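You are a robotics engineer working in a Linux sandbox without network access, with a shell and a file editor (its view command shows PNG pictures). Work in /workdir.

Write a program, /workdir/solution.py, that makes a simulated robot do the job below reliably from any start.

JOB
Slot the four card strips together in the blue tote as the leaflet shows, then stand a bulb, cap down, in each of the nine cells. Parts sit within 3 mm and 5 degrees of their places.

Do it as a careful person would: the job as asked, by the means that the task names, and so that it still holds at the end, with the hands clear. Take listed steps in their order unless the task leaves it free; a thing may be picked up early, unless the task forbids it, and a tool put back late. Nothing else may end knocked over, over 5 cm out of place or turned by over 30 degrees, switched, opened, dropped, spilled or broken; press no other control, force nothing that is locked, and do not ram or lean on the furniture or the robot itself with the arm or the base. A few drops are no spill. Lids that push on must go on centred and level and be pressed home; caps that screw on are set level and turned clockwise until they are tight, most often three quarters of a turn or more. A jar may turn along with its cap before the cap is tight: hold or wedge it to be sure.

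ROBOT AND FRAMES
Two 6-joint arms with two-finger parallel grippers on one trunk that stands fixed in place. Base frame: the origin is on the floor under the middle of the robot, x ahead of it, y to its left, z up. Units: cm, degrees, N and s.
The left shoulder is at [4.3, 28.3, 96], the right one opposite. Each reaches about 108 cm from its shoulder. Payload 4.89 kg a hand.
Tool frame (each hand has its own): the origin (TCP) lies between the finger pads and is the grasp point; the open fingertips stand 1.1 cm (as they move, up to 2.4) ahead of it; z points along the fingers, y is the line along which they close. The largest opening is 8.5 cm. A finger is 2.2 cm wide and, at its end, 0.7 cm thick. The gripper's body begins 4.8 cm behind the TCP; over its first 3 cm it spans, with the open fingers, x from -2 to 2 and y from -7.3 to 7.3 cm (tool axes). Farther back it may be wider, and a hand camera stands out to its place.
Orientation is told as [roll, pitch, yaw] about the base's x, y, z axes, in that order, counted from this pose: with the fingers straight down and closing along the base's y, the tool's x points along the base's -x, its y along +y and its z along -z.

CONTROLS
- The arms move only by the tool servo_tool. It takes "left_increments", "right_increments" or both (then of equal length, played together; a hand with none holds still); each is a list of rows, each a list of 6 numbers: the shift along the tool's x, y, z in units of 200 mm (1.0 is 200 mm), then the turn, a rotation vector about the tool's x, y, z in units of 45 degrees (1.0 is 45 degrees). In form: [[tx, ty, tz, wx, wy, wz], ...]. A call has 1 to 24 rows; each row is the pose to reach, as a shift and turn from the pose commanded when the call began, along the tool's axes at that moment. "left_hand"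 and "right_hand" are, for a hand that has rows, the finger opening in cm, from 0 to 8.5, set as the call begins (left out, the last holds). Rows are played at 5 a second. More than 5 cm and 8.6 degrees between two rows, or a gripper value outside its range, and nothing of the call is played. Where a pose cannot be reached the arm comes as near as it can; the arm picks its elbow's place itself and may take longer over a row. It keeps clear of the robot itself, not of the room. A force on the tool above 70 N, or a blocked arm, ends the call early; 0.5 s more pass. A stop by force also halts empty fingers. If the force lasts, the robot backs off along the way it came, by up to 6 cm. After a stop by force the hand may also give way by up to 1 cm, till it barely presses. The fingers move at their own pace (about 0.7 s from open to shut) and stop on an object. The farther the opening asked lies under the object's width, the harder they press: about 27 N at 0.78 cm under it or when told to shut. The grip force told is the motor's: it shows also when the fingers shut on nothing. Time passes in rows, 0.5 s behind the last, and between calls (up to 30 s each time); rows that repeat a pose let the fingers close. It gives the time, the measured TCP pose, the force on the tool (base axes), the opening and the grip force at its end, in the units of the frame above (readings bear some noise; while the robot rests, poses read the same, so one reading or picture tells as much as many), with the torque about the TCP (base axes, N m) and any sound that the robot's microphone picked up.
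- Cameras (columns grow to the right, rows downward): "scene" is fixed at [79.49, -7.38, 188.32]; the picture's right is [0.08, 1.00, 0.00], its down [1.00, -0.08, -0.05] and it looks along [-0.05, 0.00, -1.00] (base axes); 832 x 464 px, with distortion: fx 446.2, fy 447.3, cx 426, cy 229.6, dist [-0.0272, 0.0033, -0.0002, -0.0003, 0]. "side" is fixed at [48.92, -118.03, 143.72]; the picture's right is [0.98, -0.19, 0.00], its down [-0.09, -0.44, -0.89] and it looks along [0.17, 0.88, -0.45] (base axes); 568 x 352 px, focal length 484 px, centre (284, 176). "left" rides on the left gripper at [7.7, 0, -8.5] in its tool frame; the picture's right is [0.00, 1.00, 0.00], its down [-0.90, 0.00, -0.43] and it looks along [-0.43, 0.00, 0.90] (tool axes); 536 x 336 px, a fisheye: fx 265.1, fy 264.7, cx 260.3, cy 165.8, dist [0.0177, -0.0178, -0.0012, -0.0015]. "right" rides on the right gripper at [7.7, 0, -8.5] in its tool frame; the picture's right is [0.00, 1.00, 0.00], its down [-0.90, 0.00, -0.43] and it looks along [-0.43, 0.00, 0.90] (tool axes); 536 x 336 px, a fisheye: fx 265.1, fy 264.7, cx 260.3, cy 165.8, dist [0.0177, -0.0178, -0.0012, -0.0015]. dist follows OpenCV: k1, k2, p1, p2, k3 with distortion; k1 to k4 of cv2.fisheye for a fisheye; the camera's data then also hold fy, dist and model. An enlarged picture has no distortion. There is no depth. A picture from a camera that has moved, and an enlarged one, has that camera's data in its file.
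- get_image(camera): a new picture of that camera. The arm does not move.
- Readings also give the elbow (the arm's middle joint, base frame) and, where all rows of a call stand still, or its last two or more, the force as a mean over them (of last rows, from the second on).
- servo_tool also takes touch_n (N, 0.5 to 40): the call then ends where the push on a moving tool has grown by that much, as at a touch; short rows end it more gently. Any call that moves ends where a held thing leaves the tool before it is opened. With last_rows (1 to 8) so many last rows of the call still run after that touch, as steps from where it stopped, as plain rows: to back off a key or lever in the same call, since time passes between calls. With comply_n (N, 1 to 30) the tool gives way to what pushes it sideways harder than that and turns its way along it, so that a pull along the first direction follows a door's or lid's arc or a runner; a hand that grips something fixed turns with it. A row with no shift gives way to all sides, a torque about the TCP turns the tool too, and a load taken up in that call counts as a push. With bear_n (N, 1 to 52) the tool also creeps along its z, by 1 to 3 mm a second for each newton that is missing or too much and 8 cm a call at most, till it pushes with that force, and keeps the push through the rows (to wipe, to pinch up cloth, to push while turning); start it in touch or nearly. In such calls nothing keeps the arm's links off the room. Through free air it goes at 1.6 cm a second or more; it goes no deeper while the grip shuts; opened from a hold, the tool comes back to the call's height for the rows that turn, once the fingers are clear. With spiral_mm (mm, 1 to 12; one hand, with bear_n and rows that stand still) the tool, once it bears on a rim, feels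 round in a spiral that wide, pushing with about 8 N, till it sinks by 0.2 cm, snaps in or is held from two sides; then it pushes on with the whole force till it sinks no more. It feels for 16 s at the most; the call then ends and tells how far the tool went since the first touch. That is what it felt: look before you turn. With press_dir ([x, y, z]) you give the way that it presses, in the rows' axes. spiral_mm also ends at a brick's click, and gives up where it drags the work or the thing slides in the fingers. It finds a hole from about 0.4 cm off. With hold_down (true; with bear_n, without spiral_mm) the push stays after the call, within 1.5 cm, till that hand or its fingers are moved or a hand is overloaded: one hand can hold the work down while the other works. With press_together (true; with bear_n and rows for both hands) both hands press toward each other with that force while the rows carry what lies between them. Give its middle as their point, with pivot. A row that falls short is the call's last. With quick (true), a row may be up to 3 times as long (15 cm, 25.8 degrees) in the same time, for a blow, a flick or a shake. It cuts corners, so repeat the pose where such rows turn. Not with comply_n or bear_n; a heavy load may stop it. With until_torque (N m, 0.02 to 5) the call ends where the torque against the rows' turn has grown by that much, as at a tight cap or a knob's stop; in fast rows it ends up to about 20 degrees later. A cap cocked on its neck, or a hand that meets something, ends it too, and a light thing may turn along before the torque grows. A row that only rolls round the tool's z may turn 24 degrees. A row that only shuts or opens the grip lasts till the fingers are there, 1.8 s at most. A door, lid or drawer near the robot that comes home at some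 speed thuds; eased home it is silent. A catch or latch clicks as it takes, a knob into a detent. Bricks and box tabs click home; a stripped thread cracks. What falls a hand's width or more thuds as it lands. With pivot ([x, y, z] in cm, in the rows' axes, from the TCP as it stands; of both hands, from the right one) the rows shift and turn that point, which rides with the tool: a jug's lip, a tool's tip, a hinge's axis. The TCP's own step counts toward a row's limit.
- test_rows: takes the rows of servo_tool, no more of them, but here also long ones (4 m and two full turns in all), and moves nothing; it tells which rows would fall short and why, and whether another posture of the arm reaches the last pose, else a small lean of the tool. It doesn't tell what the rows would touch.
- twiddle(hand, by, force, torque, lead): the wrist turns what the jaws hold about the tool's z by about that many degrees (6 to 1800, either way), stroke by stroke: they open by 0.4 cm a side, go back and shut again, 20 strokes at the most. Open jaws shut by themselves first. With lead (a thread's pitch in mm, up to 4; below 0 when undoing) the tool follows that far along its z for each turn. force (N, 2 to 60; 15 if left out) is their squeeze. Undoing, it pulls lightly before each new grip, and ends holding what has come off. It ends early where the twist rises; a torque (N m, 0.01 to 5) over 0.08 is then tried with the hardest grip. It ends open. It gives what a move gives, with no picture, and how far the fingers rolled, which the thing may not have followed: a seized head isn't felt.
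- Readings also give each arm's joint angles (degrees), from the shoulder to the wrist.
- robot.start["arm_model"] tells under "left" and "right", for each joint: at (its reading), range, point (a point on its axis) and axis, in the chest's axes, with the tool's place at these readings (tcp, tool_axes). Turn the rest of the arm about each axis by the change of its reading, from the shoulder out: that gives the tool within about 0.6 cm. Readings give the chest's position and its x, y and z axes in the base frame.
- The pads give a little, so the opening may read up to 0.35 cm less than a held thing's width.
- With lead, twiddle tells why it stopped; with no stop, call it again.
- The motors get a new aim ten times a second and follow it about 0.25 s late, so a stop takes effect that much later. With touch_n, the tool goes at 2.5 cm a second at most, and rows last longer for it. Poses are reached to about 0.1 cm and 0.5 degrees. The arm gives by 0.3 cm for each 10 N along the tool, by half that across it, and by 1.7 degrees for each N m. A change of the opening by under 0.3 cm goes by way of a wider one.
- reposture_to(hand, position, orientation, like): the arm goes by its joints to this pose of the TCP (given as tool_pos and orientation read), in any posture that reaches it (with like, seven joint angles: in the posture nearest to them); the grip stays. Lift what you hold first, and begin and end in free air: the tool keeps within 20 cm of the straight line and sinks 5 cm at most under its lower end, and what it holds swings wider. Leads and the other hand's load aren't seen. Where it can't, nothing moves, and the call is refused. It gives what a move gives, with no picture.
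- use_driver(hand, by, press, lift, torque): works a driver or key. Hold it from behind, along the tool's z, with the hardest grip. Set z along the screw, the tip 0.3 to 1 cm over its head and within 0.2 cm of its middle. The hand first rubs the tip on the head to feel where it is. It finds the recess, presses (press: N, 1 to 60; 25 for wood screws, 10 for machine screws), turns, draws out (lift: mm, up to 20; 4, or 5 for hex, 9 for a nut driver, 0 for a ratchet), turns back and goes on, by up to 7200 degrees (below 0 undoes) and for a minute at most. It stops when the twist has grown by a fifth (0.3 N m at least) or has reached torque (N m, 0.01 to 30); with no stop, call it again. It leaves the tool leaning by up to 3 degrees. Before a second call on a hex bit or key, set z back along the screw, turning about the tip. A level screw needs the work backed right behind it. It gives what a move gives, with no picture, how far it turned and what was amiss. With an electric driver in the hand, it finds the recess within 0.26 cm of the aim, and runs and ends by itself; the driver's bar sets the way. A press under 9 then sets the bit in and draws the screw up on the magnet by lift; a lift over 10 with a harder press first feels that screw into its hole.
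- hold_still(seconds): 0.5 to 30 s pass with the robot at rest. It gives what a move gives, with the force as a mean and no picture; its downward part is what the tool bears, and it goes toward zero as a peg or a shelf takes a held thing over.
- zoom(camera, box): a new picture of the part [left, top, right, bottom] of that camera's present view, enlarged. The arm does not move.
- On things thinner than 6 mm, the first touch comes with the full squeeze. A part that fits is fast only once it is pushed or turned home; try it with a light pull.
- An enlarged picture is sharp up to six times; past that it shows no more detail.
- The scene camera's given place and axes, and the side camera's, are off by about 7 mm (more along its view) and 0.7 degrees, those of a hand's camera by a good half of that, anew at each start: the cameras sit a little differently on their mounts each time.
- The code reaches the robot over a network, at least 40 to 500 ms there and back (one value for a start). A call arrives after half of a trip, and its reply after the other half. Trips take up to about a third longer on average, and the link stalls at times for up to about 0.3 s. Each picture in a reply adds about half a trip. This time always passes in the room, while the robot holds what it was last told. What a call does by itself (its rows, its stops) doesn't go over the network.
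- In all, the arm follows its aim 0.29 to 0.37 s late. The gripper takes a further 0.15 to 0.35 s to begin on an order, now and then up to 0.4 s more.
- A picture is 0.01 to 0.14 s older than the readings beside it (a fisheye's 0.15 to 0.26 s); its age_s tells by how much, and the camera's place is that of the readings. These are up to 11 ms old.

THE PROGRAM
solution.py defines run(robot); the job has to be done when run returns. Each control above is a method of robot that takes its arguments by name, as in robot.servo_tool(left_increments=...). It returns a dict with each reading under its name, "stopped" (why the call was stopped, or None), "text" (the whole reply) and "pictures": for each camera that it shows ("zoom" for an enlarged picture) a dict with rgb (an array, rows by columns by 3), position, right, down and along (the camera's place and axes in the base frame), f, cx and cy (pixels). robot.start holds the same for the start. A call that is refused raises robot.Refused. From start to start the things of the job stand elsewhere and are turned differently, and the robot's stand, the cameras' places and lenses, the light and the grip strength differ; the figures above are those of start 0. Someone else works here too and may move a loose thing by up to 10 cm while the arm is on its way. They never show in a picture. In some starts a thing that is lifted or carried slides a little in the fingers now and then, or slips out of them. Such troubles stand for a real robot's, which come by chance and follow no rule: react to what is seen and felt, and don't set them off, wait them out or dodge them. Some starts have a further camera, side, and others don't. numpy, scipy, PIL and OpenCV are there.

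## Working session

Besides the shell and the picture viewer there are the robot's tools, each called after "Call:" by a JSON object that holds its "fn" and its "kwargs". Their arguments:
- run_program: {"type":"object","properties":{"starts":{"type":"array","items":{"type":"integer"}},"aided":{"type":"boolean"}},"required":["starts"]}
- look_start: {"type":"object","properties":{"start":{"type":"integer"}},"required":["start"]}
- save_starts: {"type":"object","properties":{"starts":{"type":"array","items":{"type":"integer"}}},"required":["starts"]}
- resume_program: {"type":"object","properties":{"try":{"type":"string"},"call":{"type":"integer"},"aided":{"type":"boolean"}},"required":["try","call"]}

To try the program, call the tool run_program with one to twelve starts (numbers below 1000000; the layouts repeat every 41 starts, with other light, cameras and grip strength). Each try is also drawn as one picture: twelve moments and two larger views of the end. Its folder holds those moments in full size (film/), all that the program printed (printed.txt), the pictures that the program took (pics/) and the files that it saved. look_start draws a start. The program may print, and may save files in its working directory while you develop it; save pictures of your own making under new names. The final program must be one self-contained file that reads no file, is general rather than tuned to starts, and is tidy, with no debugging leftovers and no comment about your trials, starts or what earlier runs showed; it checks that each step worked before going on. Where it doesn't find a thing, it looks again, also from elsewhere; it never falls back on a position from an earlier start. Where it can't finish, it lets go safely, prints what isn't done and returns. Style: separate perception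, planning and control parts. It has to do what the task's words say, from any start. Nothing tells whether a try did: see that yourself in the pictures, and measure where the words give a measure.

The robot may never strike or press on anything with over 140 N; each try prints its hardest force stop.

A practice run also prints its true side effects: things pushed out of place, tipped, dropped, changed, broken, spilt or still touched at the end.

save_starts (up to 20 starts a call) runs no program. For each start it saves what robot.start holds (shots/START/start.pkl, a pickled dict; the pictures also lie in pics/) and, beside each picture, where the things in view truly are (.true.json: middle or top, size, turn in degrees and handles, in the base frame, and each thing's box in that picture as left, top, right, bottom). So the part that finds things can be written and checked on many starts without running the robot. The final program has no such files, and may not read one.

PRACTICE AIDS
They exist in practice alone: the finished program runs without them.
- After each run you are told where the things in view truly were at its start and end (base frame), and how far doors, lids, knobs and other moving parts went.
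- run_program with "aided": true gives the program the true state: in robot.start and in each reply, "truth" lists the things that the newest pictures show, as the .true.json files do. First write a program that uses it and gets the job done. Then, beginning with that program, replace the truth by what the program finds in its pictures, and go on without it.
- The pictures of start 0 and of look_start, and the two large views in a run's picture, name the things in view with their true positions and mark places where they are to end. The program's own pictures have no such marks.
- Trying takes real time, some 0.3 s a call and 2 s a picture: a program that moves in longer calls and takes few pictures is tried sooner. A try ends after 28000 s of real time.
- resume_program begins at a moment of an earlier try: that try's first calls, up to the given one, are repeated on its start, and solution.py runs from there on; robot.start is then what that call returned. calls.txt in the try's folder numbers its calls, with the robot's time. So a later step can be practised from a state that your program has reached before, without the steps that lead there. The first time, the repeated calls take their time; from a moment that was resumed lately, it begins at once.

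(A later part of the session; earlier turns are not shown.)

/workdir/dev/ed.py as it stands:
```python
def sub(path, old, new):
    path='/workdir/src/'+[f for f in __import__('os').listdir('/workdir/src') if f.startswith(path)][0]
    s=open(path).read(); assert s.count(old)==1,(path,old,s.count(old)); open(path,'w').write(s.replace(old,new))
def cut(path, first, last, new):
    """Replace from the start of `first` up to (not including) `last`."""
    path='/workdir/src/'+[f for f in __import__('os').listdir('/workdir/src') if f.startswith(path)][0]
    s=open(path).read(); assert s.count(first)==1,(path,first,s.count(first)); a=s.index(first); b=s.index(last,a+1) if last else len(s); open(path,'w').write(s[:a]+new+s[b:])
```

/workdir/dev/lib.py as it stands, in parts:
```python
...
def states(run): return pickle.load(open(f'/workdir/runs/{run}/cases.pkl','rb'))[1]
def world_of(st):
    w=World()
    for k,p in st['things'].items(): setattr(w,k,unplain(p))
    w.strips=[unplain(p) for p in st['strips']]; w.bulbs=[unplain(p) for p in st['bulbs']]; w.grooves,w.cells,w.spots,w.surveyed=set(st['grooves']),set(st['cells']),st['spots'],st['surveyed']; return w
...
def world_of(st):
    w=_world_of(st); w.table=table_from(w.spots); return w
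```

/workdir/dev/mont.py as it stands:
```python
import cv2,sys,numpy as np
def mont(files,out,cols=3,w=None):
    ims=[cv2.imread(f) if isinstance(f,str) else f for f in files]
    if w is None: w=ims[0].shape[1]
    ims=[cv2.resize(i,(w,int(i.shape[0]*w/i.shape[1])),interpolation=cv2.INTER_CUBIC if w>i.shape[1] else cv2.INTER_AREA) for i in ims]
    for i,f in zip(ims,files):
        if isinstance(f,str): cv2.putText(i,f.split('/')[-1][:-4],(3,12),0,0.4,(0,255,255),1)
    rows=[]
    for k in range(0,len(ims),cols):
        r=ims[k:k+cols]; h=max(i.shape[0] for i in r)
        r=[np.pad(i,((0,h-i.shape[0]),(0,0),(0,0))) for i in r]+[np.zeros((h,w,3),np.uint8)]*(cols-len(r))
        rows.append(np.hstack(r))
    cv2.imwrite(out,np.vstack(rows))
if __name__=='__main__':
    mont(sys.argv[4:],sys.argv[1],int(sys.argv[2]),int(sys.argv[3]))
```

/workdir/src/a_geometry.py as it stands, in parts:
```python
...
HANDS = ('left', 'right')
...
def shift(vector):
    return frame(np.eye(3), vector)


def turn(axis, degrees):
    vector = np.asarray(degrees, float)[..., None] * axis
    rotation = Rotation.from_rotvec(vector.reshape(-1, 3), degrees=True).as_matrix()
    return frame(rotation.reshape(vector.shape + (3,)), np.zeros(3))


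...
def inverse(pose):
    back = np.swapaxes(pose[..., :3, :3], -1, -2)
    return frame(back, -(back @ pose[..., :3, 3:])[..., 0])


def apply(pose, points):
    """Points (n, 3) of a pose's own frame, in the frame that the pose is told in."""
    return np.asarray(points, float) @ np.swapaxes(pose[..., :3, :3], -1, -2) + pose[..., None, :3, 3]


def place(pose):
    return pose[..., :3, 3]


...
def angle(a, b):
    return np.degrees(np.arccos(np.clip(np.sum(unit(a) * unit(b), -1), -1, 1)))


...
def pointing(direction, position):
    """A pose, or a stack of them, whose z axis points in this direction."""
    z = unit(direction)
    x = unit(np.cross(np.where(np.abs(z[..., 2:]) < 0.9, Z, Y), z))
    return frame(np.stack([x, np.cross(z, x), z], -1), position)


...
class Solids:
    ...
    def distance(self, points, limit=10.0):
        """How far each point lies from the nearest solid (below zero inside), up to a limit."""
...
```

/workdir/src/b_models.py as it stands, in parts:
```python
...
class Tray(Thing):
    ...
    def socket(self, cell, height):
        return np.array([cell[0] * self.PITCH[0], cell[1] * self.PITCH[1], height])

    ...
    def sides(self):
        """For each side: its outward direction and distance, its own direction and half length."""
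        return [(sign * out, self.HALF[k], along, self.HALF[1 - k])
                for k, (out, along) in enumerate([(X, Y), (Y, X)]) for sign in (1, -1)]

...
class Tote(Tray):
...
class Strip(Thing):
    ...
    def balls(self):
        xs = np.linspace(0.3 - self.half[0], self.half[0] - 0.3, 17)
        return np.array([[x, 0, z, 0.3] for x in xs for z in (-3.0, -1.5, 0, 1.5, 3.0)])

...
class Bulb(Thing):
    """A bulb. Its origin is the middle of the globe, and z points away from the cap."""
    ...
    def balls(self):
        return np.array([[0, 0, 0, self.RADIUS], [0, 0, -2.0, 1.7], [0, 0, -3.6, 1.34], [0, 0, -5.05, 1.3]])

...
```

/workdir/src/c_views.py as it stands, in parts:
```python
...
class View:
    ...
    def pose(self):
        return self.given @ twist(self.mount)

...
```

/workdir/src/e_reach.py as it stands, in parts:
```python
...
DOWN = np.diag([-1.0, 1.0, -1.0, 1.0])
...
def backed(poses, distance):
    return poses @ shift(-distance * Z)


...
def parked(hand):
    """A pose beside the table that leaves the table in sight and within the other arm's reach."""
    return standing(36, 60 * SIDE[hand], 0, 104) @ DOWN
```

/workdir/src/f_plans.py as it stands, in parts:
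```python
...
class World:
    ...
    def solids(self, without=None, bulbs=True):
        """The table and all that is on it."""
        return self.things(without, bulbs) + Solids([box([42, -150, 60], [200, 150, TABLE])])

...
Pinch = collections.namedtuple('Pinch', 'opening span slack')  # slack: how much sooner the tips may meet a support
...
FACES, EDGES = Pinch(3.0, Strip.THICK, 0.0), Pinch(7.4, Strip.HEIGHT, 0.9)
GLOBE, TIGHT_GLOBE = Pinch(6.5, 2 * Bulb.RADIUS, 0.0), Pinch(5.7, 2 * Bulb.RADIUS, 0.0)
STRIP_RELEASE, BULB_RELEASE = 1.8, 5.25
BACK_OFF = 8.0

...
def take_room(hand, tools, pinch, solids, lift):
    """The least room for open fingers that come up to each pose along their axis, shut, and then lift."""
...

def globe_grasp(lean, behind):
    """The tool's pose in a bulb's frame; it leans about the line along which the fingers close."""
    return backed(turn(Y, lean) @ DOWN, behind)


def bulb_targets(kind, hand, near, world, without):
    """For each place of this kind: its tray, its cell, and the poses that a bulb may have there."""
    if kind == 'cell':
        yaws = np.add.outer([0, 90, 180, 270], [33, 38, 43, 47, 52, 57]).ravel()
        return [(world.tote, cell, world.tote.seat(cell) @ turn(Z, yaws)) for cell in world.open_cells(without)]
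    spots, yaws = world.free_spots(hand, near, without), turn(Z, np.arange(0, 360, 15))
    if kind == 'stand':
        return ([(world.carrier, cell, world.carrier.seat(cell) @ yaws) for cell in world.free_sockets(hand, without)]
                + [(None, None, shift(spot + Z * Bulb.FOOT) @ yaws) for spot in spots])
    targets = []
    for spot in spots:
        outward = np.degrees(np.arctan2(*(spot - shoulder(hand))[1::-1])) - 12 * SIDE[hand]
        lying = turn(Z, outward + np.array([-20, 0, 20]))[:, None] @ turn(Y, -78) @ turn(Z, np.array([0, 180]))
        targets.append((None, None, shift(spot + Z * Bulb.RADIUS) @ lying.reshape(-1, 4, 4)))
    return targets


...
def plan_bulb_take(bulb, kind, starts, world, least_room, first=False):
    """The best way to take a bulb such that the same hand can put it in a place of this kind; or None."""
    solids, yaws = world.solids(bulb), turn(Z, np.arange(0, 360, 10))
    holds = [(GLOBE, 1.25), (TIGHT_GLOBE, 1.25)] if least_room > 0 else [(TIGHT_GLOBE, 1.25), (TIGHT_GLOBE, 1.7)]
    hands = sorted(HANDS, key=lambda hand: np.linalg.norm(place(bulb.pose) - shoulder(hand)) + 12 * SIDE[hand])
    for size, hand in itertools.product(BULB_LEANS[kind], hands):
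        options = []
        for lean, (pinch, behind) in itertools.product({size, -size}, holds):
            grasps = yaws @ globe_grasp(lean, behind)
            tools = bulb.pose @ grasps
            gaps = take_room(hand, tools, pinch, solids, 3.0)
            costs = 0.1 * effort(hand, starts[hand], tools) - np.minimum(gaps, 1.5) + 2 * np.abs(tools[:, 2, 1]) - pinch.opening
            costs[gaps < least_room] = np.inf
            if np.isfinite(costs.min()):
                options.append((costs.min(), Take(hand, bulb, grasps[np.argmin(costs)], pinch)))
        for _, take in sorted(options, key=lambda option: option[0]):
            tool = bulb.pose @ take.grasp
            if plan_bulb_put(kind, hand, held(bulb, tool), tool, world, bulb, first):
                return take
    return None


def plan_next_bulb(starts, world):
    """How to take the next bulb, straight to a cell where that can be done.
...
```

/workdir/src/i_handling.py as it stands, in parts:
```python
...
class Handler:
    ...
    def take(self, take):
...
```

```bash
cd /workdir; cat src/d_finding.py
```

```text
# ======================================================================================
# Perception: finding things
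# ======================================================================================

WORKSPACE = np.array([[44, -68], [122, 68]])


def table_grid(step, z, low=WORKSPACE[0], high=WORKSPACE[1]):
    xs, ys = np.meshgrid(np.arange(low[0], high[0], step), np.arange(low[1], high[1], step))
    return np.c_[xs.ravel(), ys.ravel(), np.full(xs.size, z)]


def match(thing, poses, views):
    """How well the thing's pattern of colours meets the views in each of the poses; 1 at best."""
    score = np.zeros(len(poses))
    for points, measure, weight in thing.pattern():
        found = np.hstack([view.likeness(measure, apply(poses, points)) for view in views])
        seen = np.sum(~np.isnan(found), axis=1)
        unseen = np.maximum(0.6 * len(points) - seen, 0)
        score += weight * (np.nansum(found, axis=1) + 0.5 * unseen) / (seen + unseen)
    return score


def best_apart(poses, scores, count, distance, turned=360.0):
    """The indices of the best poses that differ from each other."""
    chosen, left = [], np.argsort(-scores)
    while len(left) and len(chosen) < count:
        chosen.append(left[0])
        one, rest = poses[left[0]], poses[left]
        alike = np.minimum(*(np.abs(rest[:, :3, k] @ one[:3, k]) for k in (0, 1))) > np.cos(np.radians(min(turned, 180)))
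        left = left[(gap(rest, one) > distance) | ~alike]
    return chosen


def climb(score, pose, spread, rounds=6, tries=60):
    """Improve a pose by trying ever smaller steps at random."""
    chance = np.random.default_rng(0)
    for scale in 0.7 ** np.arange(rounds):
        poses = pose @ twist(np.vstack([np.zeros(6), chance.normal(size=(tries, 6)) * spread * scale]))
        scores = score(poses)
        pose = poses[np.argmax(scores)]
    return pose, scores.max()


def flat(distance, degrees):
    """The spread of a thing that stands flat on the table."""
    return np.array([distance, distance, 0, 0, 0, degrees])


def find_standing(thing, views, yaws):
    """Search the table for a thing. Returns it in its likeliest pose, or None."""
    points, measure, _ = thing.pattern()[0]
    spots = table_grid(2.0, TABLE)
    probes = spots[:, None] + points[::3] * [0.5, 0.5, 1]
    promise = sum(np.nan_to_num(view.likeness(measure, probes)).mean(1) for view in views)
    spots = spots[promise >= 0.4 * promise.max()]
    poses = (shift(spots)[:, None] @ turn(Z, np.array(yaws))).reshape(-1, 4, 4)
    best = best_apart(poses, match(thing, poses, views), 4, 6.0, 25.0)
    pose, score = max((climb(lambda tried: match(thing, tried, views), poses[k], flat(1.2, 6)) for k in best),
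                      key=lambda found: found[1])
    return thing.at(pose) if score > 0.42 else None


def find_tote(views):
    """The tote is nearly square, so its outline has to tell which side is the longer one."""
    rough = find_standing(Tote(None), views, range(-45, 45, 10))
    if rough is None:
        return None
    totes = [rough.at(rough.pose @ turn(Z, yaw)) for yaw in (0, 90)]
    supports = [fit(tote, views, flat(2, 5), (2, 1, 0.5, 0.5)) for tote in totes]
    return totes[np.argmax(supports)]


def calibrate(tote, views, scene, mounts):
    """Fit the tote and the cameras' mounts together. Returns whether all pictures agree."""
    for mount in mounts.values():
        mount[:] = 0
    hands = [mounts[hand] for hand in HANDS]
    fit(tote, views, flat(3, 3), (2.5, 1.5, 1, 0.5), mounts=hands, mount_spread=[0.3] * 6)
    fit(tote, views, flat(1, 1), (0.4, 0.25, 0.15, 0.1), mounts=hands, mount_spread=[0.4] * 6)
    seeming, _ = climb(lambda poses: match(tote, poses, [scene]), tote.pose, flat(1.5, 0.5))
    best, most = np.zeros(6), 0.0
    for guess in np.vstack([np.zeros(3), circle(6)]):
        scene.mount[:] = [*(place(tote.pose - seeming) + guess) @ scene.given[:3, :3], 0, 0, 0]
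        support = fit(tote, [scene], flat(0, 0), (1, 0.5, 0.3, 0.2), mounts=[scene.mount], mount_spread=[0.7, 0.7, 1.2] + [0.7] * 3)
        if support > most + 0.02:
            best, most = scene.mount.copy(), support
    scene.mount[:] = best
    return len(views) > 3 and all(fit(tote, [view], flat(0, 0), (0.15,)) > 0.6 for view in views)


def find_holder(views):
    """The holder, with its outline fitted; or None."""
    rough = find_standing(Holder(None), views, range(-90, 90, 15))
    if rough is None:
        return None
    holders = [rough.at(rough.pose @ shift(0.8 * offset)) for offset in np.vstack([np.zeros(3), circle(4)])]
    return max(holders, key=lambda holder: fit(holder, views, flat(1, 4), (1.0, 0.6, 0.4, 0.2)))


def find_table(view):
    """Places all over the table's top, and those among them that lie well within its edges."""
    grid = table_grid(2.0, TABLE)
    green = grid[view.likeness(is_green, grid) > 0.9]
    if len(green) < 3:
        return green, green
    hull = cv2.convexHull(green[:, :2].astype(np.float32))
    depths = np.array([cv2.pointPolygonTest(hull, (x, y), True) for x, y, _ in grid])
    return grid[depths >= 0], grid[depths > 9]


# ---- strips

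def seen_colours(points, views, blockers, measure=None):
    """The colours, or a measure of them, at points: one row a view, nan where a point is not in sight."""
    rows = []
    for view in views:
        hidden = ~view.shows(points) | (view.blockers + blockers).hide(points, place(view.pose))
        rows.append(np.where(hidden[:, None], np.nan, view.likeness(measure, points)[:, None] if measure else view.colours(points)))
    return np.array(rows)


def known_mean(values):
    return np.nanmean(values) if np.any(~np.isnan(values)) else 0.0


def colour_share(strip, views, blockers):
    """How much of what shows of a strip has the colour of its kind. Views that face it count most."""
    points = apply(strip.pose, strip.pattern()[0][0])
    shares = seen_colours(points, views, blockers, strip.measure)[..., 0]
    facing = np.abs([unit(place(view.pose) - points) @ strip.pose[:3, 1] for view in views]) ** 2 + 0.002
    return np.nansum(shares * facing) / max(facing[~np.isnan(shares)].sum(), 1e-6)


def slot_contrast(strip, views, blockers):
    """How much the colour in the slots differs from that of the card on both sides of them."""
    slots = np.array([[x, 0, strip.slot_side * z] for x in (-strip.slot, strip.slot) for z in (0.7, 1.3, 1.9, 2.5)])
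    left, slot, right = (seen_colours(apply(strip.pose, slots + aside * X), views, blockers) for aside in (-0.8, 0, 0.8))
    return known_mean(np.linalg.norm(slot - (left + right) / 2, axis=-1) - np.linalg.norm(left - right, axis=-1) / 2)


def right_way_up(strip, views, blockers):
    """The strip, turned over if its slots show on the other side."""
    over = strip.at(strip.pose @ turn(X, 180))
    return over if slot_contrast(over, views, blockers) > slot_contrast(strip, views, blockers) + 0.02 else strip


def settle_strip(strip, views, blockers, spread):
    """Fit a strip from several starts along its length. Returns the best, and how sure it is."""
    tries = [strip.at(strip.pose @ shift(along * X)) for along in (0, -1.3, 1.3)]
    supports = [fit(tried, views, spread, (1.0, 0.6, 0.3, 0.2), blockers) for tried in tries]
    best = right_way_up(tries[np.argmax(supports)], views, blockers)
    support = fit(best, views, spread, (0.5, 0.3, 0.2, 0.12), blockers)
    return best, support * min(colour_share(best, views, blockers) / 0.6, 1)


def align_holder(holder, views):
    """The holder, shifted so that its slots lie under the strips' bright top edges. The strips hide its own ends."""
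    tops = np.array([[x, y, Strip.HEIGHT / 2] for y in (0, -0.5, 0.5) for x in np.r_[-10:-5.5, 6:10.5]])
    poses = holder.pose @ shift(np.outer(np.arange(-2.4, 2.45, 0.05), Y))
    points = np.array([apply(holder.at(pose).slots(), tops) for pose in poses])
    reds = np.array([view.colours(points)[..., 0] * view.shows(points) for view in views]).reshape(len(views), len(poses), 4, 3, -1)
    ridges = np.maximum(reds[..., 0, :] - reds[..., 1:, :].max(-2), 0).mean((0, 2, 3))
    return holder.at(poses[np.argmax(ridges)]) if ridges.max() > 2.5 * np.median(ridges) + 0.003 else holder


def find_racked_strips(views, world):
    """The missing strips that stand in the holder."""
    missing, found = world.missing_strips(), []
    slots = [slot for slot in world.holder.slots() if all(gap(slot, strip.pose) > 2 for strip in world.strips)]
    for slot in slots if missing else ():
        blockers = sum((Strip('white', other).solids() for other in slots if other is not slot), world.solids())
        found.append(max((settle_strip(Strip(colour, slot), views, blockers, [1, 1, 0.1, 1, 0.2, 3]) for colour in missing),
                         key=lambda one: one[1]))
    found.sort(key=lambda one: -one[1])
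    return [strip for colour, count in missing.items()
            for strip in [strip for strip, sureness in found if strip.colour == colour and sureness > 0.6][:count]]


def stray_patches(colour, view, world):
    """Places where a picture shows a strip's colour that no known thing accounts for."""
    measure, grid = Strip(colour, None, stray=True).measure, world.table + 2 * Z
    probes = grid[:, None] + np.vstack([circle(6) * 2, circle(8) * 4])
    scores = np.nan_to_num(view.muted(measure, world.lookalikes(colour), world.table).likeness(measure, probes)).mean(1)
    return [grid[k] for k in best_apart(shift(grid), scores, 3, 18.0) if scores[k] > 0.3]


def strip_match(strip, poses, views):
    """Like `match`, but each view counts by how much of the strip's face it sees."""
    weights = np.array([np.abs(np.sum(poses[:, :3, 1] * unit(place(view.pose) - place(poses)), -1))
                        * view.shows(place(poses)) for view in views])
    return np.sum(weights * [match(strip, poses, [view]) for view in views], axis=0) / (weights.sum(0) + 0.4)


def laid_flat(strip, views, blockers):
    """A strip that very nearly lies flat on the table does so exactly."""
    if apply(strip.pose, strip.grid(3.0))[:, 2].max() < TABLE + 0.7:
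        face = strip.pose[:3, 1] * np.sign(strip.pose[2, 1])
        level = turn(unit(np.cross(face, Z)), angle(face, Z)) @ strip.pose
        strip.pose = frame(level[:3, :3], [*place(strip.pose)[:2], TABLE + Strip.THICK / 2])
        fit(strip, views, [0.3, 0, 0.3, 0, 1, 0], (0.3, 0.15), blockers)
    return strip


def has_own_room(strip, world):
    """Whether a strip stays outside of the things that are known already."""
    points = apply(strip.pose, strip.grid(0.5))
    return (np.mean(world.things().distance(points) < 0) < 0.2
            and np.mean(world.contents(bulbs=False).distance(points) < 0) < 0.05)


def find_stray_strip(colour, middle, views, world):
    """A strip that lies or leans in any way near a place, and how sure it is."""
    strip, fixed = Strip(colour, None, stray=True), world.solids()
    masked = [view.muted(strip.measure, world.lookalikes(colour), world.table) for view in views]
    centres = np.vstack([table_grid(1.5, TABLE + z, middle[:2] - 16, middle[:2] + 16) for z in np.arange(0.2, 10, 1.4)])
    probes = centres[:, None] + np.vstack([np.zeros(3), np.eye(3), -np.eye(3)]) * 1.5
    promise = np.mean([np.nan_to_num(view.likeness(strip.measure, probes), nan=0.3).mean(1) for view in masked], axis=0)
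    turns = np.array([turn(Z, yaw) @ turn(Y, pitch) @ turn(X, roll) for yaw in range(0, 180, 10)
                      for pitch in (-14, 0, 14) for roll in (-60, -30, 0, 30, 60, 90)])
    poses = (shift(centres[np.argsort(-promise)[:450]])[:, None] @ turns).reshape(-1, 4, 4)
    corners = np.array(list(itertools.product((-1, 1), (0,), (-1, 1)))) * strip.half
    poses = poses[apply(poses, corners)[..., 2].min(1) > TABLE - 1.5]

    def score(tried):
        depth = np.maximum(-fixed.distance(apply(tried, strip.balls()[::4, :3]), 0.5), 0).max(1)
        return strip_match(strip, tried, masked) - 0.15 * depth

    scores = np.concatenate([strip_match(strip, part, masked) for part in np.array_split(poses, 12)])
    rough = sorted((climb(score, poses[k], [1.5, 0.8, 0.8, 12, 4, 4], 10, 100) for k in best_apart(poses, scores, 12, 2.5, 20.0)),
                   key=lambda one: -one[1])
    poses, scores = (np.array(column) for column in zip(*rough))
    found = [settle_strip(strip.at(poses[k]), views, fixed, [1.5, 1, 1, 10, 4, 4]) for k in best_apart(poses, scores, 5, 1.0, 8.0)]
    return max(((laid_flat(one, views, fixed), sureness) for one, sureness in found
                if strip_match(strip, one.pose[None], masked)[0] > 0.1 and has_own_room(one, world)),
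               key=lambda one: one[1], default=(None, 0.0))


def is_home(strip, views, blockers):
    """Whether a strip is seen in this very pose."""
    seen = strip.at(strip.pose)
    support = fit(seen, views, [0.1, 0.1, 1, 0.5, 3, 0.3], (1.0, 0.5, 0.25, 0.12), blockers)
    rise = np.abs(apply(inverse(strip.pose) @ seen.pose, np.outer([-1, 1], X) * strip.half[0])[:, 2]).max()
    return support > 0.52 and rise < 0.45


# ---- bulbs

def roundness(view, centres, count):
    """How well a pale ball of a globe's size stands out at each centre, from 0 to 1; nan if unseen."""
    facing = pointing(centres - place(view.pose), centres)
    core, inner, outer = (view.likeness(paleness, apply(facing, circle(count) * Bulb.RADIUS * share))
                          for share in (0.4, 0.78, 1.22))
    inner = np.minimum(core, inner)
    return np.mean(np.clip((inner - outer) / (inner + 0.05) / 0.35, 0, 1) * np.clip(inner / 0.1 - 2.2, 0, 1), axis=1)


def search_globes(views, low, high, blockers):
    """The centres of globes between two corners of the table, the surest first."""
    centres = np.vstack([table_grid(0.45, TABLE + z, low, high) for z in (2.45, 3.2, 4.2, 5.3, 6.37, 6.97)])
    pale = np.array([view.likeness(paleness, centres) for view in views])
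    centres = centres[np.sum(pale > 0.28, axis=0) >= np.maximum(0.5 * np.sum(~np.isnan(pale), axis=0), 1)]
    centres = centres[blockers.distance(centres, 2.0) > 1.2]
    if len(centres):
        centres = centres[np.any([roundness(view, centres, 4) > 0.65 for view in views], axis=0)]
    if not len(centres):
        return []
    scores = np.array([np.where((view.blockers + blockers).hide(centres, place(view.pose), 0.7), np.nan,
                                roundness(view, centres, 16)) for view in views])
    counts = np.sum(~np.isnan(scores), axis=0) + 0.5
    found, free = [], np.ones(len(centres), bool)
    while True:
        totals = free * (np.nansum(scores, axis=0) + 0.15) / counts
        best = np.argmax(totals)
        if totals[best] < 0.62:
            return found
        found.append(centres[best])
        free &= np.linalg.norm(centres - centres[best], axis=1) > 4.2
        for view, row in zip(views, scores):
            eye = place(view.pose)
            if row[best] > 0.4:
                row[np.linalg.norm(np.cross(centres - eye, unit(centres[best] - eye)), axis=1) < 1.5] *= 0.3


def likely_leans(centre, views, others):
    """The likeliest poses of a bulb with its globe here: the stem shows, and the cap rests on something low."""
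    leans, azimuths = (grid.ravel() for grid in np.meshgrid(np.arange(0, 181, 4.0), np.arange(0, 360, 6.0)))
    axes = (turn(Z, azimuths) @ turn(Y, leans))[:, :3, 2]
    stem = Bulb(None).balls()[1:]
    gaps = (others.distance(centre + stem[:, 2:3] * axes[:, None], 4.0) - stem[:, 3]).min(1)
    doubts = 3 * np.abs(gaps) + leans / 80
    likely = np.argsort(doubts)[:900]
    axes, scores = axes[likely], -doubts[likely] * len(views)
    depths, across = (grid.reshape(-1, 1) for grid in np.meshgrid(np.arange(1.5, 5.3, 0.75), (-0.9, 0, 0.9)))
    for view in views:
        eye = place(view.pose)
        normal = np.cross(axes, unit(centre - eye))
        points = centre - depths * axes[:, None] + across * unit(normal)[:, None]
        hidden = (view.blockers + others).hide(points.reshape(-1, 3), eye, 0, 0.8).reshape(points.shape[:-1])
        beside = np.linalg.norm(np.cross(unit(points - eye), centre - eye), axis=-1) > Bulb.RADIUS + 0.25
        votes = np.nan_to_num(view.likeness(is_white, points) - 0.4) * beside * ~hidden
        scores += votes.sum(1) * np.linalg.norm(normal, axis=1)
    return pointing(axes[best_apart(shift(axes), scores, 6, np.radians(9))], centre)


def showing(views, point):
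    """The views that have a point in sight."""
    return [view for view in views if view.shows(point) and not view.blockers.hide(point[None], place(view.pose))[0]]


def upright_bulb(centre, world):
    """The bulb, if a globe at this place stands on its cap in a socket or freely; else None."""
    for tray in filter(None, (world.tote, world.carrier)):
        for cell in tray.CELLS:
            seat = place(tray.seat(cell))
            if np.linalg.norm((centre - seat)[:2]) < 0.6 and abs(centre[2] - seat[2]) < 0.4:
                return Bulb(pointing(centre - seat + Z * Bulb.FOOT, [*centre[:2], seat[2]]))
    floor = TABLE + (Carrier.FLOOR if world.carrier and world.carrier.covers(centre) else 0)
    props = sum((thing.solids() for thing in (world.tote, world.holder, *world.strips) if thing), Solids())
    if abs(centre[2] - floor - Bulb.FOOT) < 0.65 and props.distance(centre[None])[0] > Bulb.RADIUS + 0.15:
        return Bulb(shift([*centre[:2], floor + Bulb.FOOT]))
    return None


def find_bulbs(views, world, low=WORKSPACE[0], high=WORKSPACE[1]):
    """The bulbs between two corners of the table, loose or in the tote."""
    fixed = world.solids(bulbs=False)
    globes = [Globe(shift(centre)) for centre in search_globes(views, low, high, world.leaflet_solids())]
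    bulbs = []
    for globe in globes:
        rivals = Solids(balls=[[*place(other.pose), Bulb.RADIUS] for other in globes if other is not globe])
        others = fixed + rivals
        seen = showing(views, place(globe.pose))
        support = fit(globe, seen, [1, 1, 1, 0, 0, 0], (0.8, 0.4, 0.2, 0.15), others)
        if support < 0.5 or fixed.distance(place(globe.pose)[None])[0] < Bulb.RADIUS - 1.0:
            continue
        bulb = upright_bulb(place(globe.pose), world)
        if bulb is None:
            masked = [view.muted(is_white, rivals + world.lookalikes('white', bulbs=False), world.table) for view in seen]
            tries = [Bulb(pose) for pose in likely_leans(place(globe.pose), masked, others)]
            supports = [fit(tried, seen, [0.1, 0.1, 0.1, 1, 5, 0], (0.5, 0.3, 0.15), others) for tried in tries]
            bulb = tries[np.argmax(supports - 0.015 * np.arange(len(tries)))]
        sights = np.array([place(view.pose) - place(bulb.pose) for view in seen])
        bulb.sure = bulb.lean() < 5 and angle(sights[:, None], sights).max() > 14
        bulbs.append(bulb)
    return bulbs


# ---- checks at work

def still_there(thing, views, blockers):
    """Whether a thing is where it is thought to be. If so, its pose is refined."""
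    if isinstance(thing, Strip):
        seen = thing.at(thing.pose)
        support = fit(seen, views, [0.2, 0.2, 0.15, 0.5, 0.3, 1.0], (0.6, 0.3, 0.15, 0.1), blockers)
        good = support > (0.45 if colour_share(seen, views, blockers) > 0.3 else 0.7)
    elif isinstance(thing, Holder):
        seen = thing.at(thing.pose)
        good = fit(seen, views, flat(0.02, 0.1), (0.4, 0.2), blockers) > 0.5
    else:
        seen = Globe(shift(place(thing.pose)))
        good = fit(seen, views, [0.5, 0.5, 0.12, 0, 0, 0], (0.8, 0.4, 0.2, 0.1), blockers) > 0.55
        seen.pose = frame(thing.pose[:3, :3], place(seen.pose))
    if good and gap(seen.pose, thing.pose) < 0.8:
        thing.pose = seen.pose
        return True
    return False


def refit_held_bulb(bulb, views, blockers):
    """Fit a held bulb. It is taken to have swung in the fingers only if that fits clearly better.

    How far it points toward a pad is fitted only if it is seen from two sides."""
    slid = max((bulb.at(shift(slide * Z) @ bulb.pose) for slide in (0, 0.7, -0.7)),
               key=lambda one: fit(one, views, [1, 0.1, 1, 0.3, 0.3, 0], (1.0, 0.6, 0.3, 0.15), blockers))
    tips, give = ((0, 12, -12), 9) if len(views) > 2 else ((0,), 1)
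    best = slid.at(slid.pose)
    most = fit(best, views, [0.2, 0.1, 0.2, give, max(give, 3), 0], (0.15, 0.15, 0.1), blockers) + 0.03
    for swing, tip in itertools.product((5, -5, 12, -12, 22, -22, 35, -35, 50, -50, 70, -70), tips):
        tried = slid.at(slid.pose @ turn(Y, swing) @ turn(X, tip))
        support = fit(tried, views, [0.5, 0.1, 0.5, give, 9, 0], (0.6, 0.4, 0.25, 0.15, 0.1), blockers)
        if support > most + 0.02:
            best, most = tried, support
    return best, most


def refit_held_strip(strip, tool, views, blockers):
    """Fit a held strip, and judge the fit by the views that show its face."""
    closing = np.abs(tool[:3, 1] @ strip.pose[:3, :3])
    spread = np.r_[1.3 - 1.2 * closing, 2 + 7 * closing]
    if closing[1] > 0.9:
        spread[[1, 3, 5]] = 0.05, 0.7, 0.5
    facing = [view for view in views if abs(unit(place(view.pose) - place(tool)) @ strip.pose[:3, 1]) > 0.25]
    slides = [(x, 0, z) for x, z in itertools.product(np.arange(-3.5, 3.6, 0.7), repeat=2)]
    pad = tool @ shift(Z)
    poses = pad @ (shift(slides)[:, None] @ turn(Y, np.arange(-80, 81, 4))).reshape(-1, 4, 4) @ inverse(pad) @ strip.pose
    scores = strip_match(strip, poses, views) - 0.01 * gap(poses, strip.pose)
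    best, most = strip, 0.0
    for pose in [strip.pose, *poses[best_apart(poses, scores, 5, 1.0, 6.0)]]:
        tried = strip.at(pose)
        fit(tried, views, spread, (1.0, 0.6, 0.4, 0.25, 0.15, 0.1), blockers)
        support = fit(tried, facing, np.zeros(6), (0.12,), blockers)
        if support > most + 0.03:
            best, most = tried, support
    return right_way_up(best, views, blockers), most


def refit_held(thing, tool, views, blockers):
    """Fit a held thing, which may have slid or swung between the pads. Returns it and its support."""
    if isinstance(thing, Bulb):
        return refit_held_bulb(thing, views, blockers)
    return refit_held_strip(thing, tool, views, blockers)
```

```bash
cd /workdir; cat src/c_views.py
```

```text
# ======================================================================================
# Perception: pictures, and fitting outlines to them
# ======================================================================================

BLOOM = 0.3  # pixels by which blur makes a bright thing look larger


def sample(image, pixels):
    flat = pixels.reshape(-1, 2).astype(np.float32)
    rows = np.pad(flat, ((0, -len(flat) % 1024), (0, 0))).reshape(-1, 1024, 2)
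    found = cv2.remap(image, rows, None, cv2.INTER_LINEAR, borderMode=cv2.BORDER_REPLICATE)
    return found.reshape((-1,) + image.shape[2:])[:len(flat)].reshape(pixels.shape[:-1] + image.shape[2:])


class View:
    """A picture with its camera. `mount` is the camera's correction, shared by all its pictures."""

    def __init__(self, picture, mount):
        self.rgb = cv2.GaussianBlur(np.asarray(picture['rgb'], np.float32) / 255, (0, 0), 0.6)
        table = self.rgb[::4, ::4, 1][is_green(self.rgb[::4, ::4]) > 0.9]
        if len(table) > 100:
            self.rgb *= 0.62 / np.median(table)
        self.measures = {}
        self.size = np.array(self.rgb.shape[1::-1])
        u, _, vt = np.linalg.svd(np.c_[picture['right'], picture['down'], picture['along']])
        self.given = frame(u @ vt, picture['position'])
        self.mount = mount
        self.focal = np.array([picture['f'], picture.get('fy') or picture['f']])
        self.centre = np.array([picture['cx'], picture['cy']]) - 0.5
        self.distortion = picture.get('dist')
        self.fisheye = picture.get('model') == 'fisheye'
        self.blockers = Solids()

    @property
    def pose(self):
        return self.given @ twist(self.mount)

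    def project(self, points):
        pose = self.pose
        x, y, z = np.moveaxis((np.asarray(points, float) - place(pose)) @ pose[:3, :3], -1, 0)
        k = self.distortion
        if self.fisheye:
            radius = np.maximum(np.hypot(x, y), 1e-9)
            theta = np.arctan2(radius, z)
            t = np.minimum(theta, 1.4) ** 2
            scale = theta * (1 + t * (k[0] + t * (k[1] + t * (k[2] + t * k[3])))) / radius
            u, v = x * scale, y * scale
        else:
            u, v = x / np.maximum(z, 1e-3), y / np.maximum(z, 1e-3)
            if k is not None:
                t = np.minimum(u * u + v * v, 4)
                scale = 1 + t * (k[0] + t * (k[1] + t * k[4]))
                u, v = (u * scale + 2 * k[2] * u * v + k[3] * (t + 2 * u * u),
                        v * scale + k[2] * (t + 2 * v * v) + 2 * k[3] * u * v)
        return np.stack([u, v], -1) * self.focal + self.centre

    def within(self, pixels):
        inside = np.all((pixels > 2) & (pixels < self.size - 3), axis=-1)
        if self.fisheye:
            inside &= np.linalg.norm(pixels - self.centre, axis=-1) < 1.03 * self.focal[0]
        return inside

    def shows(self, points):
        """Which points fall within the picture."""
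        return self.within(self.project(points))

    def colours(self, points):
        return sample(self.rgb, self.project(points))

    def likeness(self, measure, points):
        """A measure of colour at these points; nan outside the picture."""
        if measure not in self.measures:
            self.measures[measure] = measure(self.rgb).astype(np.float32)
        pixels = self.project(points)
        return np.where(self.within(pixels), sample(self.measures[measure], pixels), np.nan)

    def silhouette(self, points):
        """The convex figure that these points make in the picture."""
        mask = np.zeros(self.rgb.shape[:2], np.uint8)
        points = points[angle(points - place(self.pose), self.pose[:3, 2]) < 75]
        if len(points):
            cv2.fillConvexPoly(mask, cv2.convexHull(self.project(points).round().astype(np.int32)), 1)
        return mask

    def muted(self, measure, solids, table):
        """This view with a measure weakened beyond the table, and where the solids or the arms are."""
        solids, mask = solids + self.blockers, 1 - self.silhouette(table)
        lattice = np.array(list(itertools.product(np.linspace(-1, 1, 5), repeat=3)))
        for at, half in solids.boxes:
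            mask |= self.silhouette(apply(at, lattice * half))
        for centre, radius in zip(solids.balls[:, :3], solids.balls[:, 3]):
            if (centre - place(self.pose)) @ self.pose[:3, 2] > 2 * radius:
                pixel = self.project(centre).round().astype(int).tolist()
                cv2.circle(mask, pixel, int(radius / self.pixel(centre)), 1, -1)
        other = copy.copy(self)
        other.measures = {measure: (measure(self.rgb) * (1 - 0.7 * mask)).astype(np.float32)}
        return other

    def pixel(self, points):
        """The size of a pixel at these points."""
        return np.linalg.norm(points - place(self.pose), axis=-1) / self.focal[0]


def visible_outline(thing, view, blockers, coarse):
    eye = place(view.pose)
    rows = thing.outline(apply(inverse(thing.pose), [eye])[0], coarse)
    points, normals = apply(thing.pose, rows[:, :3]), rows[:, 3:6] @ thing.pose[:3, :3].T
    seen = view.shows(points) & ~(view.blockers + blockers).hide(points, eye)
    return points[seen], normals[seen], rows[seen, 6:]


def find_edges(view, points, normals, colours, reach, any_step):
    """How far along each normal the colour falls off most steeply (nan where it does not).

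    With `any_step`, a change of colour the other way counts too, though less."""
    pixel = view.pixel(points)
    step = np.maximum(reach / 12, 0.3 * pixel)
    ticks, rows = np.arange(-17, 18), np.arange(len(points))
    seen = view.colours(points[:, None] + (step[:, None] * ticks)[..., None] * normals[:, None])
    departure = np.linalg.norm(seen - seen[:, :3].mean(1, keepdims=True), axis=2)
    profile = np.where(colours.any(1)[:, None], np.einsum('ijk,ik->ij', seen, colours), -departure)
    fall, change = (-5 * ndimage.gaussian_filter1d(values, 1.6, axis=1, order=1, mode='nearest') for values in (profile, seen))
    weight = np.exp(-0.5 * (ticks / 10) ** 2)
    if any_step:
        weight = weight * np.where(fall > 0, 1.0, 0.6)
        fall = np.linalg.norm(change - 0.6 * change.mean(2, keepdims=True), axis=2)
    peaks = (fall >= np.roll(fall, 1, 1)) & (fall >= np.roll(fall, -1, 1)) & (np.abs(ticks) < 14)
    best = np.argmax(fall * peaks * weight, axis=1).clip(1, len(ticks) - 2)
    before, top, after = (fall[rows, best + k] for k in (-1, 0, 1))
    finer = np.clip(0.5 * (before - after) / np.minimum(before - 2 * top + after, -1e-6), -1, 1)
    bloom = BLOOM * pixel * np.clip(change[rows, best].mean(1) / np.maximum(top, 1e-6) * 2, -1, 1)
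    return np.where((top > 0.025) & (top >= before) & (top >= after), (ticks[best] + finer) * step - bloom, np.nan)


def fit(thing, views, spread, reaches, blockers=None, mounts=(), mount_spread=None):
    """Move a thing so that its outline meets the edges in the views.

    `spread` tells how far the pose may be off, along and about the thing's own axes; `reaches` tells
    how far edges are sought in each round. The camera corrections in `mounts` are refined as well.
    Returns the share of the visible outline that lies on an edge in the end."""
    blockers = blockers or Solids()
    origin, start = thing.pose, [mount.copy() for mount in mounts]
    prior = 1 / np.maximum(np.concatenate([spread] + [mount_spread] * len(mounts)), 1e-4) ** 2

    def slopes(pose, points, normals):
        lever = np.cross(points - place(pose), normals) @ pose[:3, :3]
        return np.c_[normals @ pose[:3, :3], np.radians(lever)]

    support = 0.0
    for reach in reaches:
        rows, offsets, pixels = [], [], []
        for view in views:
            points, normals, colours = visible_outline(thing, view, blockers, reach > 0.45)
            if len(points):
                rows.append(np.hstack([slopes(thing.pose, points, normals)] + [
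                    -slopes(view.pose, points, normals) * (view.mount is mount) for mount in mounts]))
                offsets.append(find_edges(view, points, normals, colours, reach, thing.SHADED and reach <= 0.15))
                pixels.append(view.pixel(points))
        if not rows:
            return 0.0
        rows, offsets, pixels = np.vstack(rows), np.concatenate(offsets), np.concatenate(pixels)
        found = ~np.isnan(offsets)
        if found.sum() < 8:
            return 0.0
        rows, offsets, pixels = rows[found], offsets[found], pixels[found]
        noise = np.maximum(0.7 * pixels + 0.01, reach / 6)
        gone = np.concatenate([untwist(inverse(origin) @ thing.pose)] + [m - s for m, s in zip(mounts, start)])
        step = np.zeros(len(gone))
        for slack in (4, 3, 2, 1.5, 1, 1):
            weights = 1 / (1 + ((offsets - rows @ step) / (slack * noise)) ** 2) ** 2 / (2 * noise) ** 2
            step = np.linalg.solve(rows.T * weights @ rows + np.diag(prior), rows.T * weights @ offsets - prior * gone)
        thing.pose = thing.pose @ twist(step[:6])
        for k, mount in enumerate(mounts):
            mount += step[6 * k + 6:6 * k + 12]
        support = np.sum(np.abs(offsets - rows @ step) < pixels + 0.04) / len(found)
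    return support
```

```bash
cd /workdir/dev; python3 - <<'E'
from ed import *
sub('f_', """GLOBE, TIGHT_GLOBE = Pinch(6.5, 2 * Bulb.RADIUS, 0.0), Pinch(5.7, 2 * Bulb.RADIUS, 0.0)
""", """GLOBE, TIGHT_GLOBE = Pinch(6.5, 2 * Bulb.RADIUS, 0.0), Pinch(5.7, 2 * Bulb.RADIUS, 0.0)
STEM = Pinch(3.6, 2.6, 0.0)
""")
cut('f_', "def globe_grasp(", "def bulb_targets(", '''def bulb_holds(kind, least_room):
    """The pinches by which a bulb may be taken: how far below the globe's middle, and how far the TCP stays behind."""
    if least_room > 0:
        return [(GLOBE, 0.0, 1.25), (TIGHT_GLOBE, 0.0, 1.25)] + [(STEM, 4.5, 1.7)] * (kind == 'lay')
    return [(TIGHT_GLOBE, 0.0, 1.25), (TIGHT_GLOBE, 0.0, 1.7)] + [(STEM, 4.5, 2.0)] * (kind == 'lay')


''')
sub('f_', """    holds = [(GLOBE, 1.25), (TIGHT_GLOBE, 1.25)] if least_room > 0 else [(TIGHT_GLOBE, 1.25), (TIGHT_GLOBE, 1.7)]
""", "")
sub('f_', """        for lean, (pinch, behind) in itertools.product({size, -size}, holds):
            grasps = yaws @ globe_grasp(lean, behind)
""", """        for lean, (pinch, below, behind) in itertools.product({size, -size}, bulb_holds(kind, least_room)):
            grasps = shift(-below * Z) @ yaws @ backed(turn(Y, lean) @ DOWN, behind)
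""")
E
cat > t_lying.py <<'E'
from lib import *
from multiprocessing import Pool
def rest(xy, az, solids):
    z=np.arange(86,76.3,-0.05); c=np.c_[np.tile(xy,(len(z),1)),z]
    d=solids.distance(c,4.0); k=np.argmax(d<2.43) if (d<2.43).any() else -1
    c=c[k]; stem=Bulb(None).balls()[1:]
    leans=np.arange(110,20,-1.); ax=(turn(Z,az)@turn(Y,leans))[:,:3,2]
    g=(solids.distance(c+stem[:,2:3]*ax[:,None],4.0)-stem[:,3]).min(1)
    if g[0]<0: return None
    k=np.argmax(g<0.02) if (g<0.02).any() else None
    return None if k is None else Bulb(pointing(ax[k],c))
def make(job):
    run,kind,seed=job; r=np.random.default_rng(seed); w=world_of(states(run)[-2]); w.bulbs=[]; w.surveyed=True
    w.cells=set(list(Tote.CELLS)[k] for k in r.permutation(9)[:r.integers(0,9)])
    while True:
        if kind=='wall':
            out,dist,along,half=w.tote.sides()[r.integers(4)]; p=apply(w.tote.pose,[out*(dist+2.45)+along*half*r.uniform(-1,1)])[0]
        elif kind=='carrier': p=apply(w.carrier.pose,[[*r.uniform(-13.5,13.5,2),0]])[0]
        else:
            cell=[c for c in Tote.CELLS if c not in w.cells][0]; p=apply(w.tote.pose,[w.tote.socket(cell,0)+[*r.choice([-1,1],2)*[1.35,1.05],0]])[0]
        b=rest(p[:2],r.uniform(0,360),w.solids())
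        if b and place(b.pose)[2]<(77.6 if kind!='cell' else 80): break
    w.bulbs=[b]; return w
def one(job):
    w=make(job); t=time.time(); take=plan_next_bulb({h:parked(h) for h in HANDS},w)
    return job[1],('none' if take is None else 'stem' if take.pinch is STEM else 'globe'),time.time()-t,job
if __name__=='__main__':
    for s in (31,32,35,37):
        w=world_of(states(f'018_start{s}')[-2]); t=time.time(); take=plan_next_bulb({h:parked(h) for h in HANDS},w)
        print(s,take and (take.hand,take.pinch,angle(-(take.thing.pose@take.grasp)[:3,2],Z).round()),round(time.time()-t,1))
    J=[(f'018_start{s}',k,i*100+s) for s in (25,27,29,30,31,32,35,37) for k in ('wall','carrier') for i in range(5)]
    R=Pool(2).map(one,J)
    print(collections.Counter((a,b) for a,b,_,_ in R), max(r[2] for r in R)); pickle.dump([r[3] for r in R if r[1]=='none'],open('/tmp/none.pkl','wb'))
E
OMP_NUM_THREADS=1 timeout 550 python3 t_lying.py
```

```text
31 ('right', Pinch(opening=3.6, span=2.6, slack=0.0), np.float64(10.0)) 5.3
32 None 21.4
35 ('right', Pinch(opening=3.6, span=2.6, slack=0.0), np.float64(11.0)) 6.4
37 None 14.7
Counter({('wall', 'stem'): 29, ('carrier', 'globe'): 25, ('carrier', 'stem'): 14, ('wall', 'none'): 6, ('wall', 'globe'): 5, ('carrier', 'none'): 1}) 21.282583713531494
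```

```bash
cd /workdir/dev; cat > /tmp/q.py <<'E'
import sys; sys.path.insert(0,'/workdir/dev')
from lib import *
for s in (32,37):
    w=world_of(states(f'018_start{s}')[-2])
    for b in w.bulbs:
        rel=inverse(w.tote.pose)@b.pose
        print(s,'in tote frame',place(rel),'axis',rel[:3,2],'cells',sorted(w.cells),'stem at',apply(rel,[[0,0,-4.5]]))
        solids=w.solids(b); yaws=turn(Z,np.arange(0,360,5))
        for below,behind,op in ((4.5,2.0,3.6),(4.5,2.0,3.2),(3.8,2.0,3.3),(5.2,2.0,3.2)):
            best=[]
            for lean in range(40,141,10):
              for hand in HANDS:
                g=shift(-below*Z)@yaws@backed(turn(Y,lean)@DOWN,behind); tools=b.pose@g
                gaps=take_room(hand,tools,Pinch(op,2.6,0),solids,3.0); best.append((gaps.max().round(2),lean,hand,angle(-tools[np.argmax(gaps),:3,2],Z).round()))
            print('   ',below,behind,op,sorted(best)[-2:])
E
python3 /tmp/q.py
```

```text
32 in tote frame [-15.08  -3.55   2.35] axis [0.11 0.98 0.18] cells [(-1, -1), (-1, 0), (0, -1), (0, 0), (0, 1), (1, -1), (1, 0), (1, 1)] stem at [[-15.58  -7.95   1.52]]
    4.5 2.0 3.6 [(np.float64(-0.01), 50, 'left', np.float64(37.0)), (np.float64(-0.01), 50, 'right', np.float64(37.0))]
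    4.5 2.0 3.2 [(np.float64(0.01), 60, 'left', np.float64(27.0)), (np.float64(0.01), 60, 'right', np.float64(27.0))]
    3.8 2.0 3.3 [(np.float64(0.3), 60, 'left', np.float64(27.0)), (np.float64(0.3), 60, 'right', np.float64(27.0))]
    5.2 2.0 3.2 [(np.float64(-0.25), 50, 'left', np.float64(37.0)), (np.float64(-0.25), 50, 'right', np.float64(37.0))]
37 in tote frame [ 1.18 -1.12  5.19] axis [ 0.7  -0.6   0.37] cells [(-1, -1), (-1, 0), (-1, 1), (0, -1), (0, 1), (1, -1), (1, 0), (1, 1)] stem at [[-1.99  1.6   3.52]]
    4.5 2.0 3.6 [(np.float64(-0.72), 60, 'left', np.float64(10.0)), (np.float64(-0.63), 50, 'left', np.float64(18.0))]
    4.5 2.0 3.2 [(np.float64(-0.57), 60, 'left', np.float64(10.0)), (np.float64(-0.49), 50, 'left', np.float64(18.0))]
    3.8 2.0 3.3 [(np.float64(-0.35), 60, 'left', np.float64(10.0)), (np.float64(-0.27), 50, 'left', np.float64(18.0))]
    5.2 2.0 3.2 [(np.float64(-0.78), 60, 'left', np.float64(10.0)), (np.float64(-0.76), 50, 'left', np.float64(18.0))]
```

```bash
cd /workdir/dev; python3 - <<'E'
from ed import *
sub('f_', "STEM = Pinch(3.6, 2.6, 0.0)", "STEM = Pinch(3.5, 2.75, 0.0)")
sub('f_', "[(STEM, 4.5, 2.0)] * (kind == 'lay')", "[(STEM, 3.9, 2.0)] * (kind == 'lay')")
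sub('f_', "[(STEM, 4.5, 1.7)] * (kind == 'lay')", "[(STEM, 4.4, 1.7)] * (kind == 'lay')")
E
OMP_NUM_THREADS=1 timeout 550 python3 t_lying.py; cat > /tmp/q.py <<'E'
import sys; sys.path.insert(0,'/workdir/dev')
from t_lying import *
for job in pickle.load(open('/tmp/none.pkl','rb')):
    w=make(job); b=w.bulbs[0]; rel=inverse(w.tote.pose)@b.pose; rc=inverse(w.carrier.pose)@b.pose
    print(job,'tote',place(rel),rel[:3,2],'carrier',place(rc),'leaflet gap',w.leaflet.solids().distance(place(b.pose)[None],30),'at',place(b.pose))
E
python3 /tmp/q.py
```

```text
31 ('right', Pinch(opening=3.5, span=2.75, slack=0.0), np.float64(10.0)) 4.8
32 ('right', Pinch(opening=3.5, span=2.75, slack=0.0), np.float64(10.0)) 18.9
35 ('right', Pinch(opening=3.5, span=2.75, slack=0.0), np.float64(11.0)) 6.5
37 None 14.9
Counter({('wall', 'stem'): 30, ('carrier', 'globe'): 25, ('carrier', 'stem'): 14, ('wall', 'globe'): 5, ('wall', 'none'): 5, ('carrier', 'none'): 1}) 20.804487466812134
('018_start29', 'wall', 29) tote [ -2.63 -13.95   2.4 ] [0.59 0.78 0.22] carrier [18.7  28.97  2.4 ] leaflet gap [5.98] at [101.1    8.45  76.4 ]
('018_start29', 'wall', 429) tote [ -3.12 -13.95   2.4 ] [-0.33  0.93  0.17] carrier [18.65 28.49  2.4 ] leaflet gap [6.03] at [101.05   7.97  76.4 ]
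('018_start30', 'wall', 30) tote [-14.85   2.55   2.4 ] [-0.08 -0.97  0.22] carrier [-13.48  32.53   2.4 ] leaflet gap [30.] at [59.19 17.18 76.4 ]
('018_start31', 'wall', 331) tote [ 7.46 13.95  2.4 ] [-0.95  0.21  0.22] carrier [-13.3   36.67   2.4 ] leaflet gap [30.] at [69.22  6.13 76.4 ]
('018_start31', 'carrier', 231) tote [-32.    -9.65   2.4 ] [-0.95 -0.28  0.1 ] carrier [12.47 -1.41  2.4 ] leaflet gap [9.69] at [ 94.97 -31.95  76.4 ]
('018_start32', 'wall', 432) tote [ -7.57 -13.95   2.4 ] [-0.96 -0.15  0.22] carrier [ 2.43 16.7   2.4 ] leaflet gap [22.17] at [ 74.91 -18.76  76.4 ]
```

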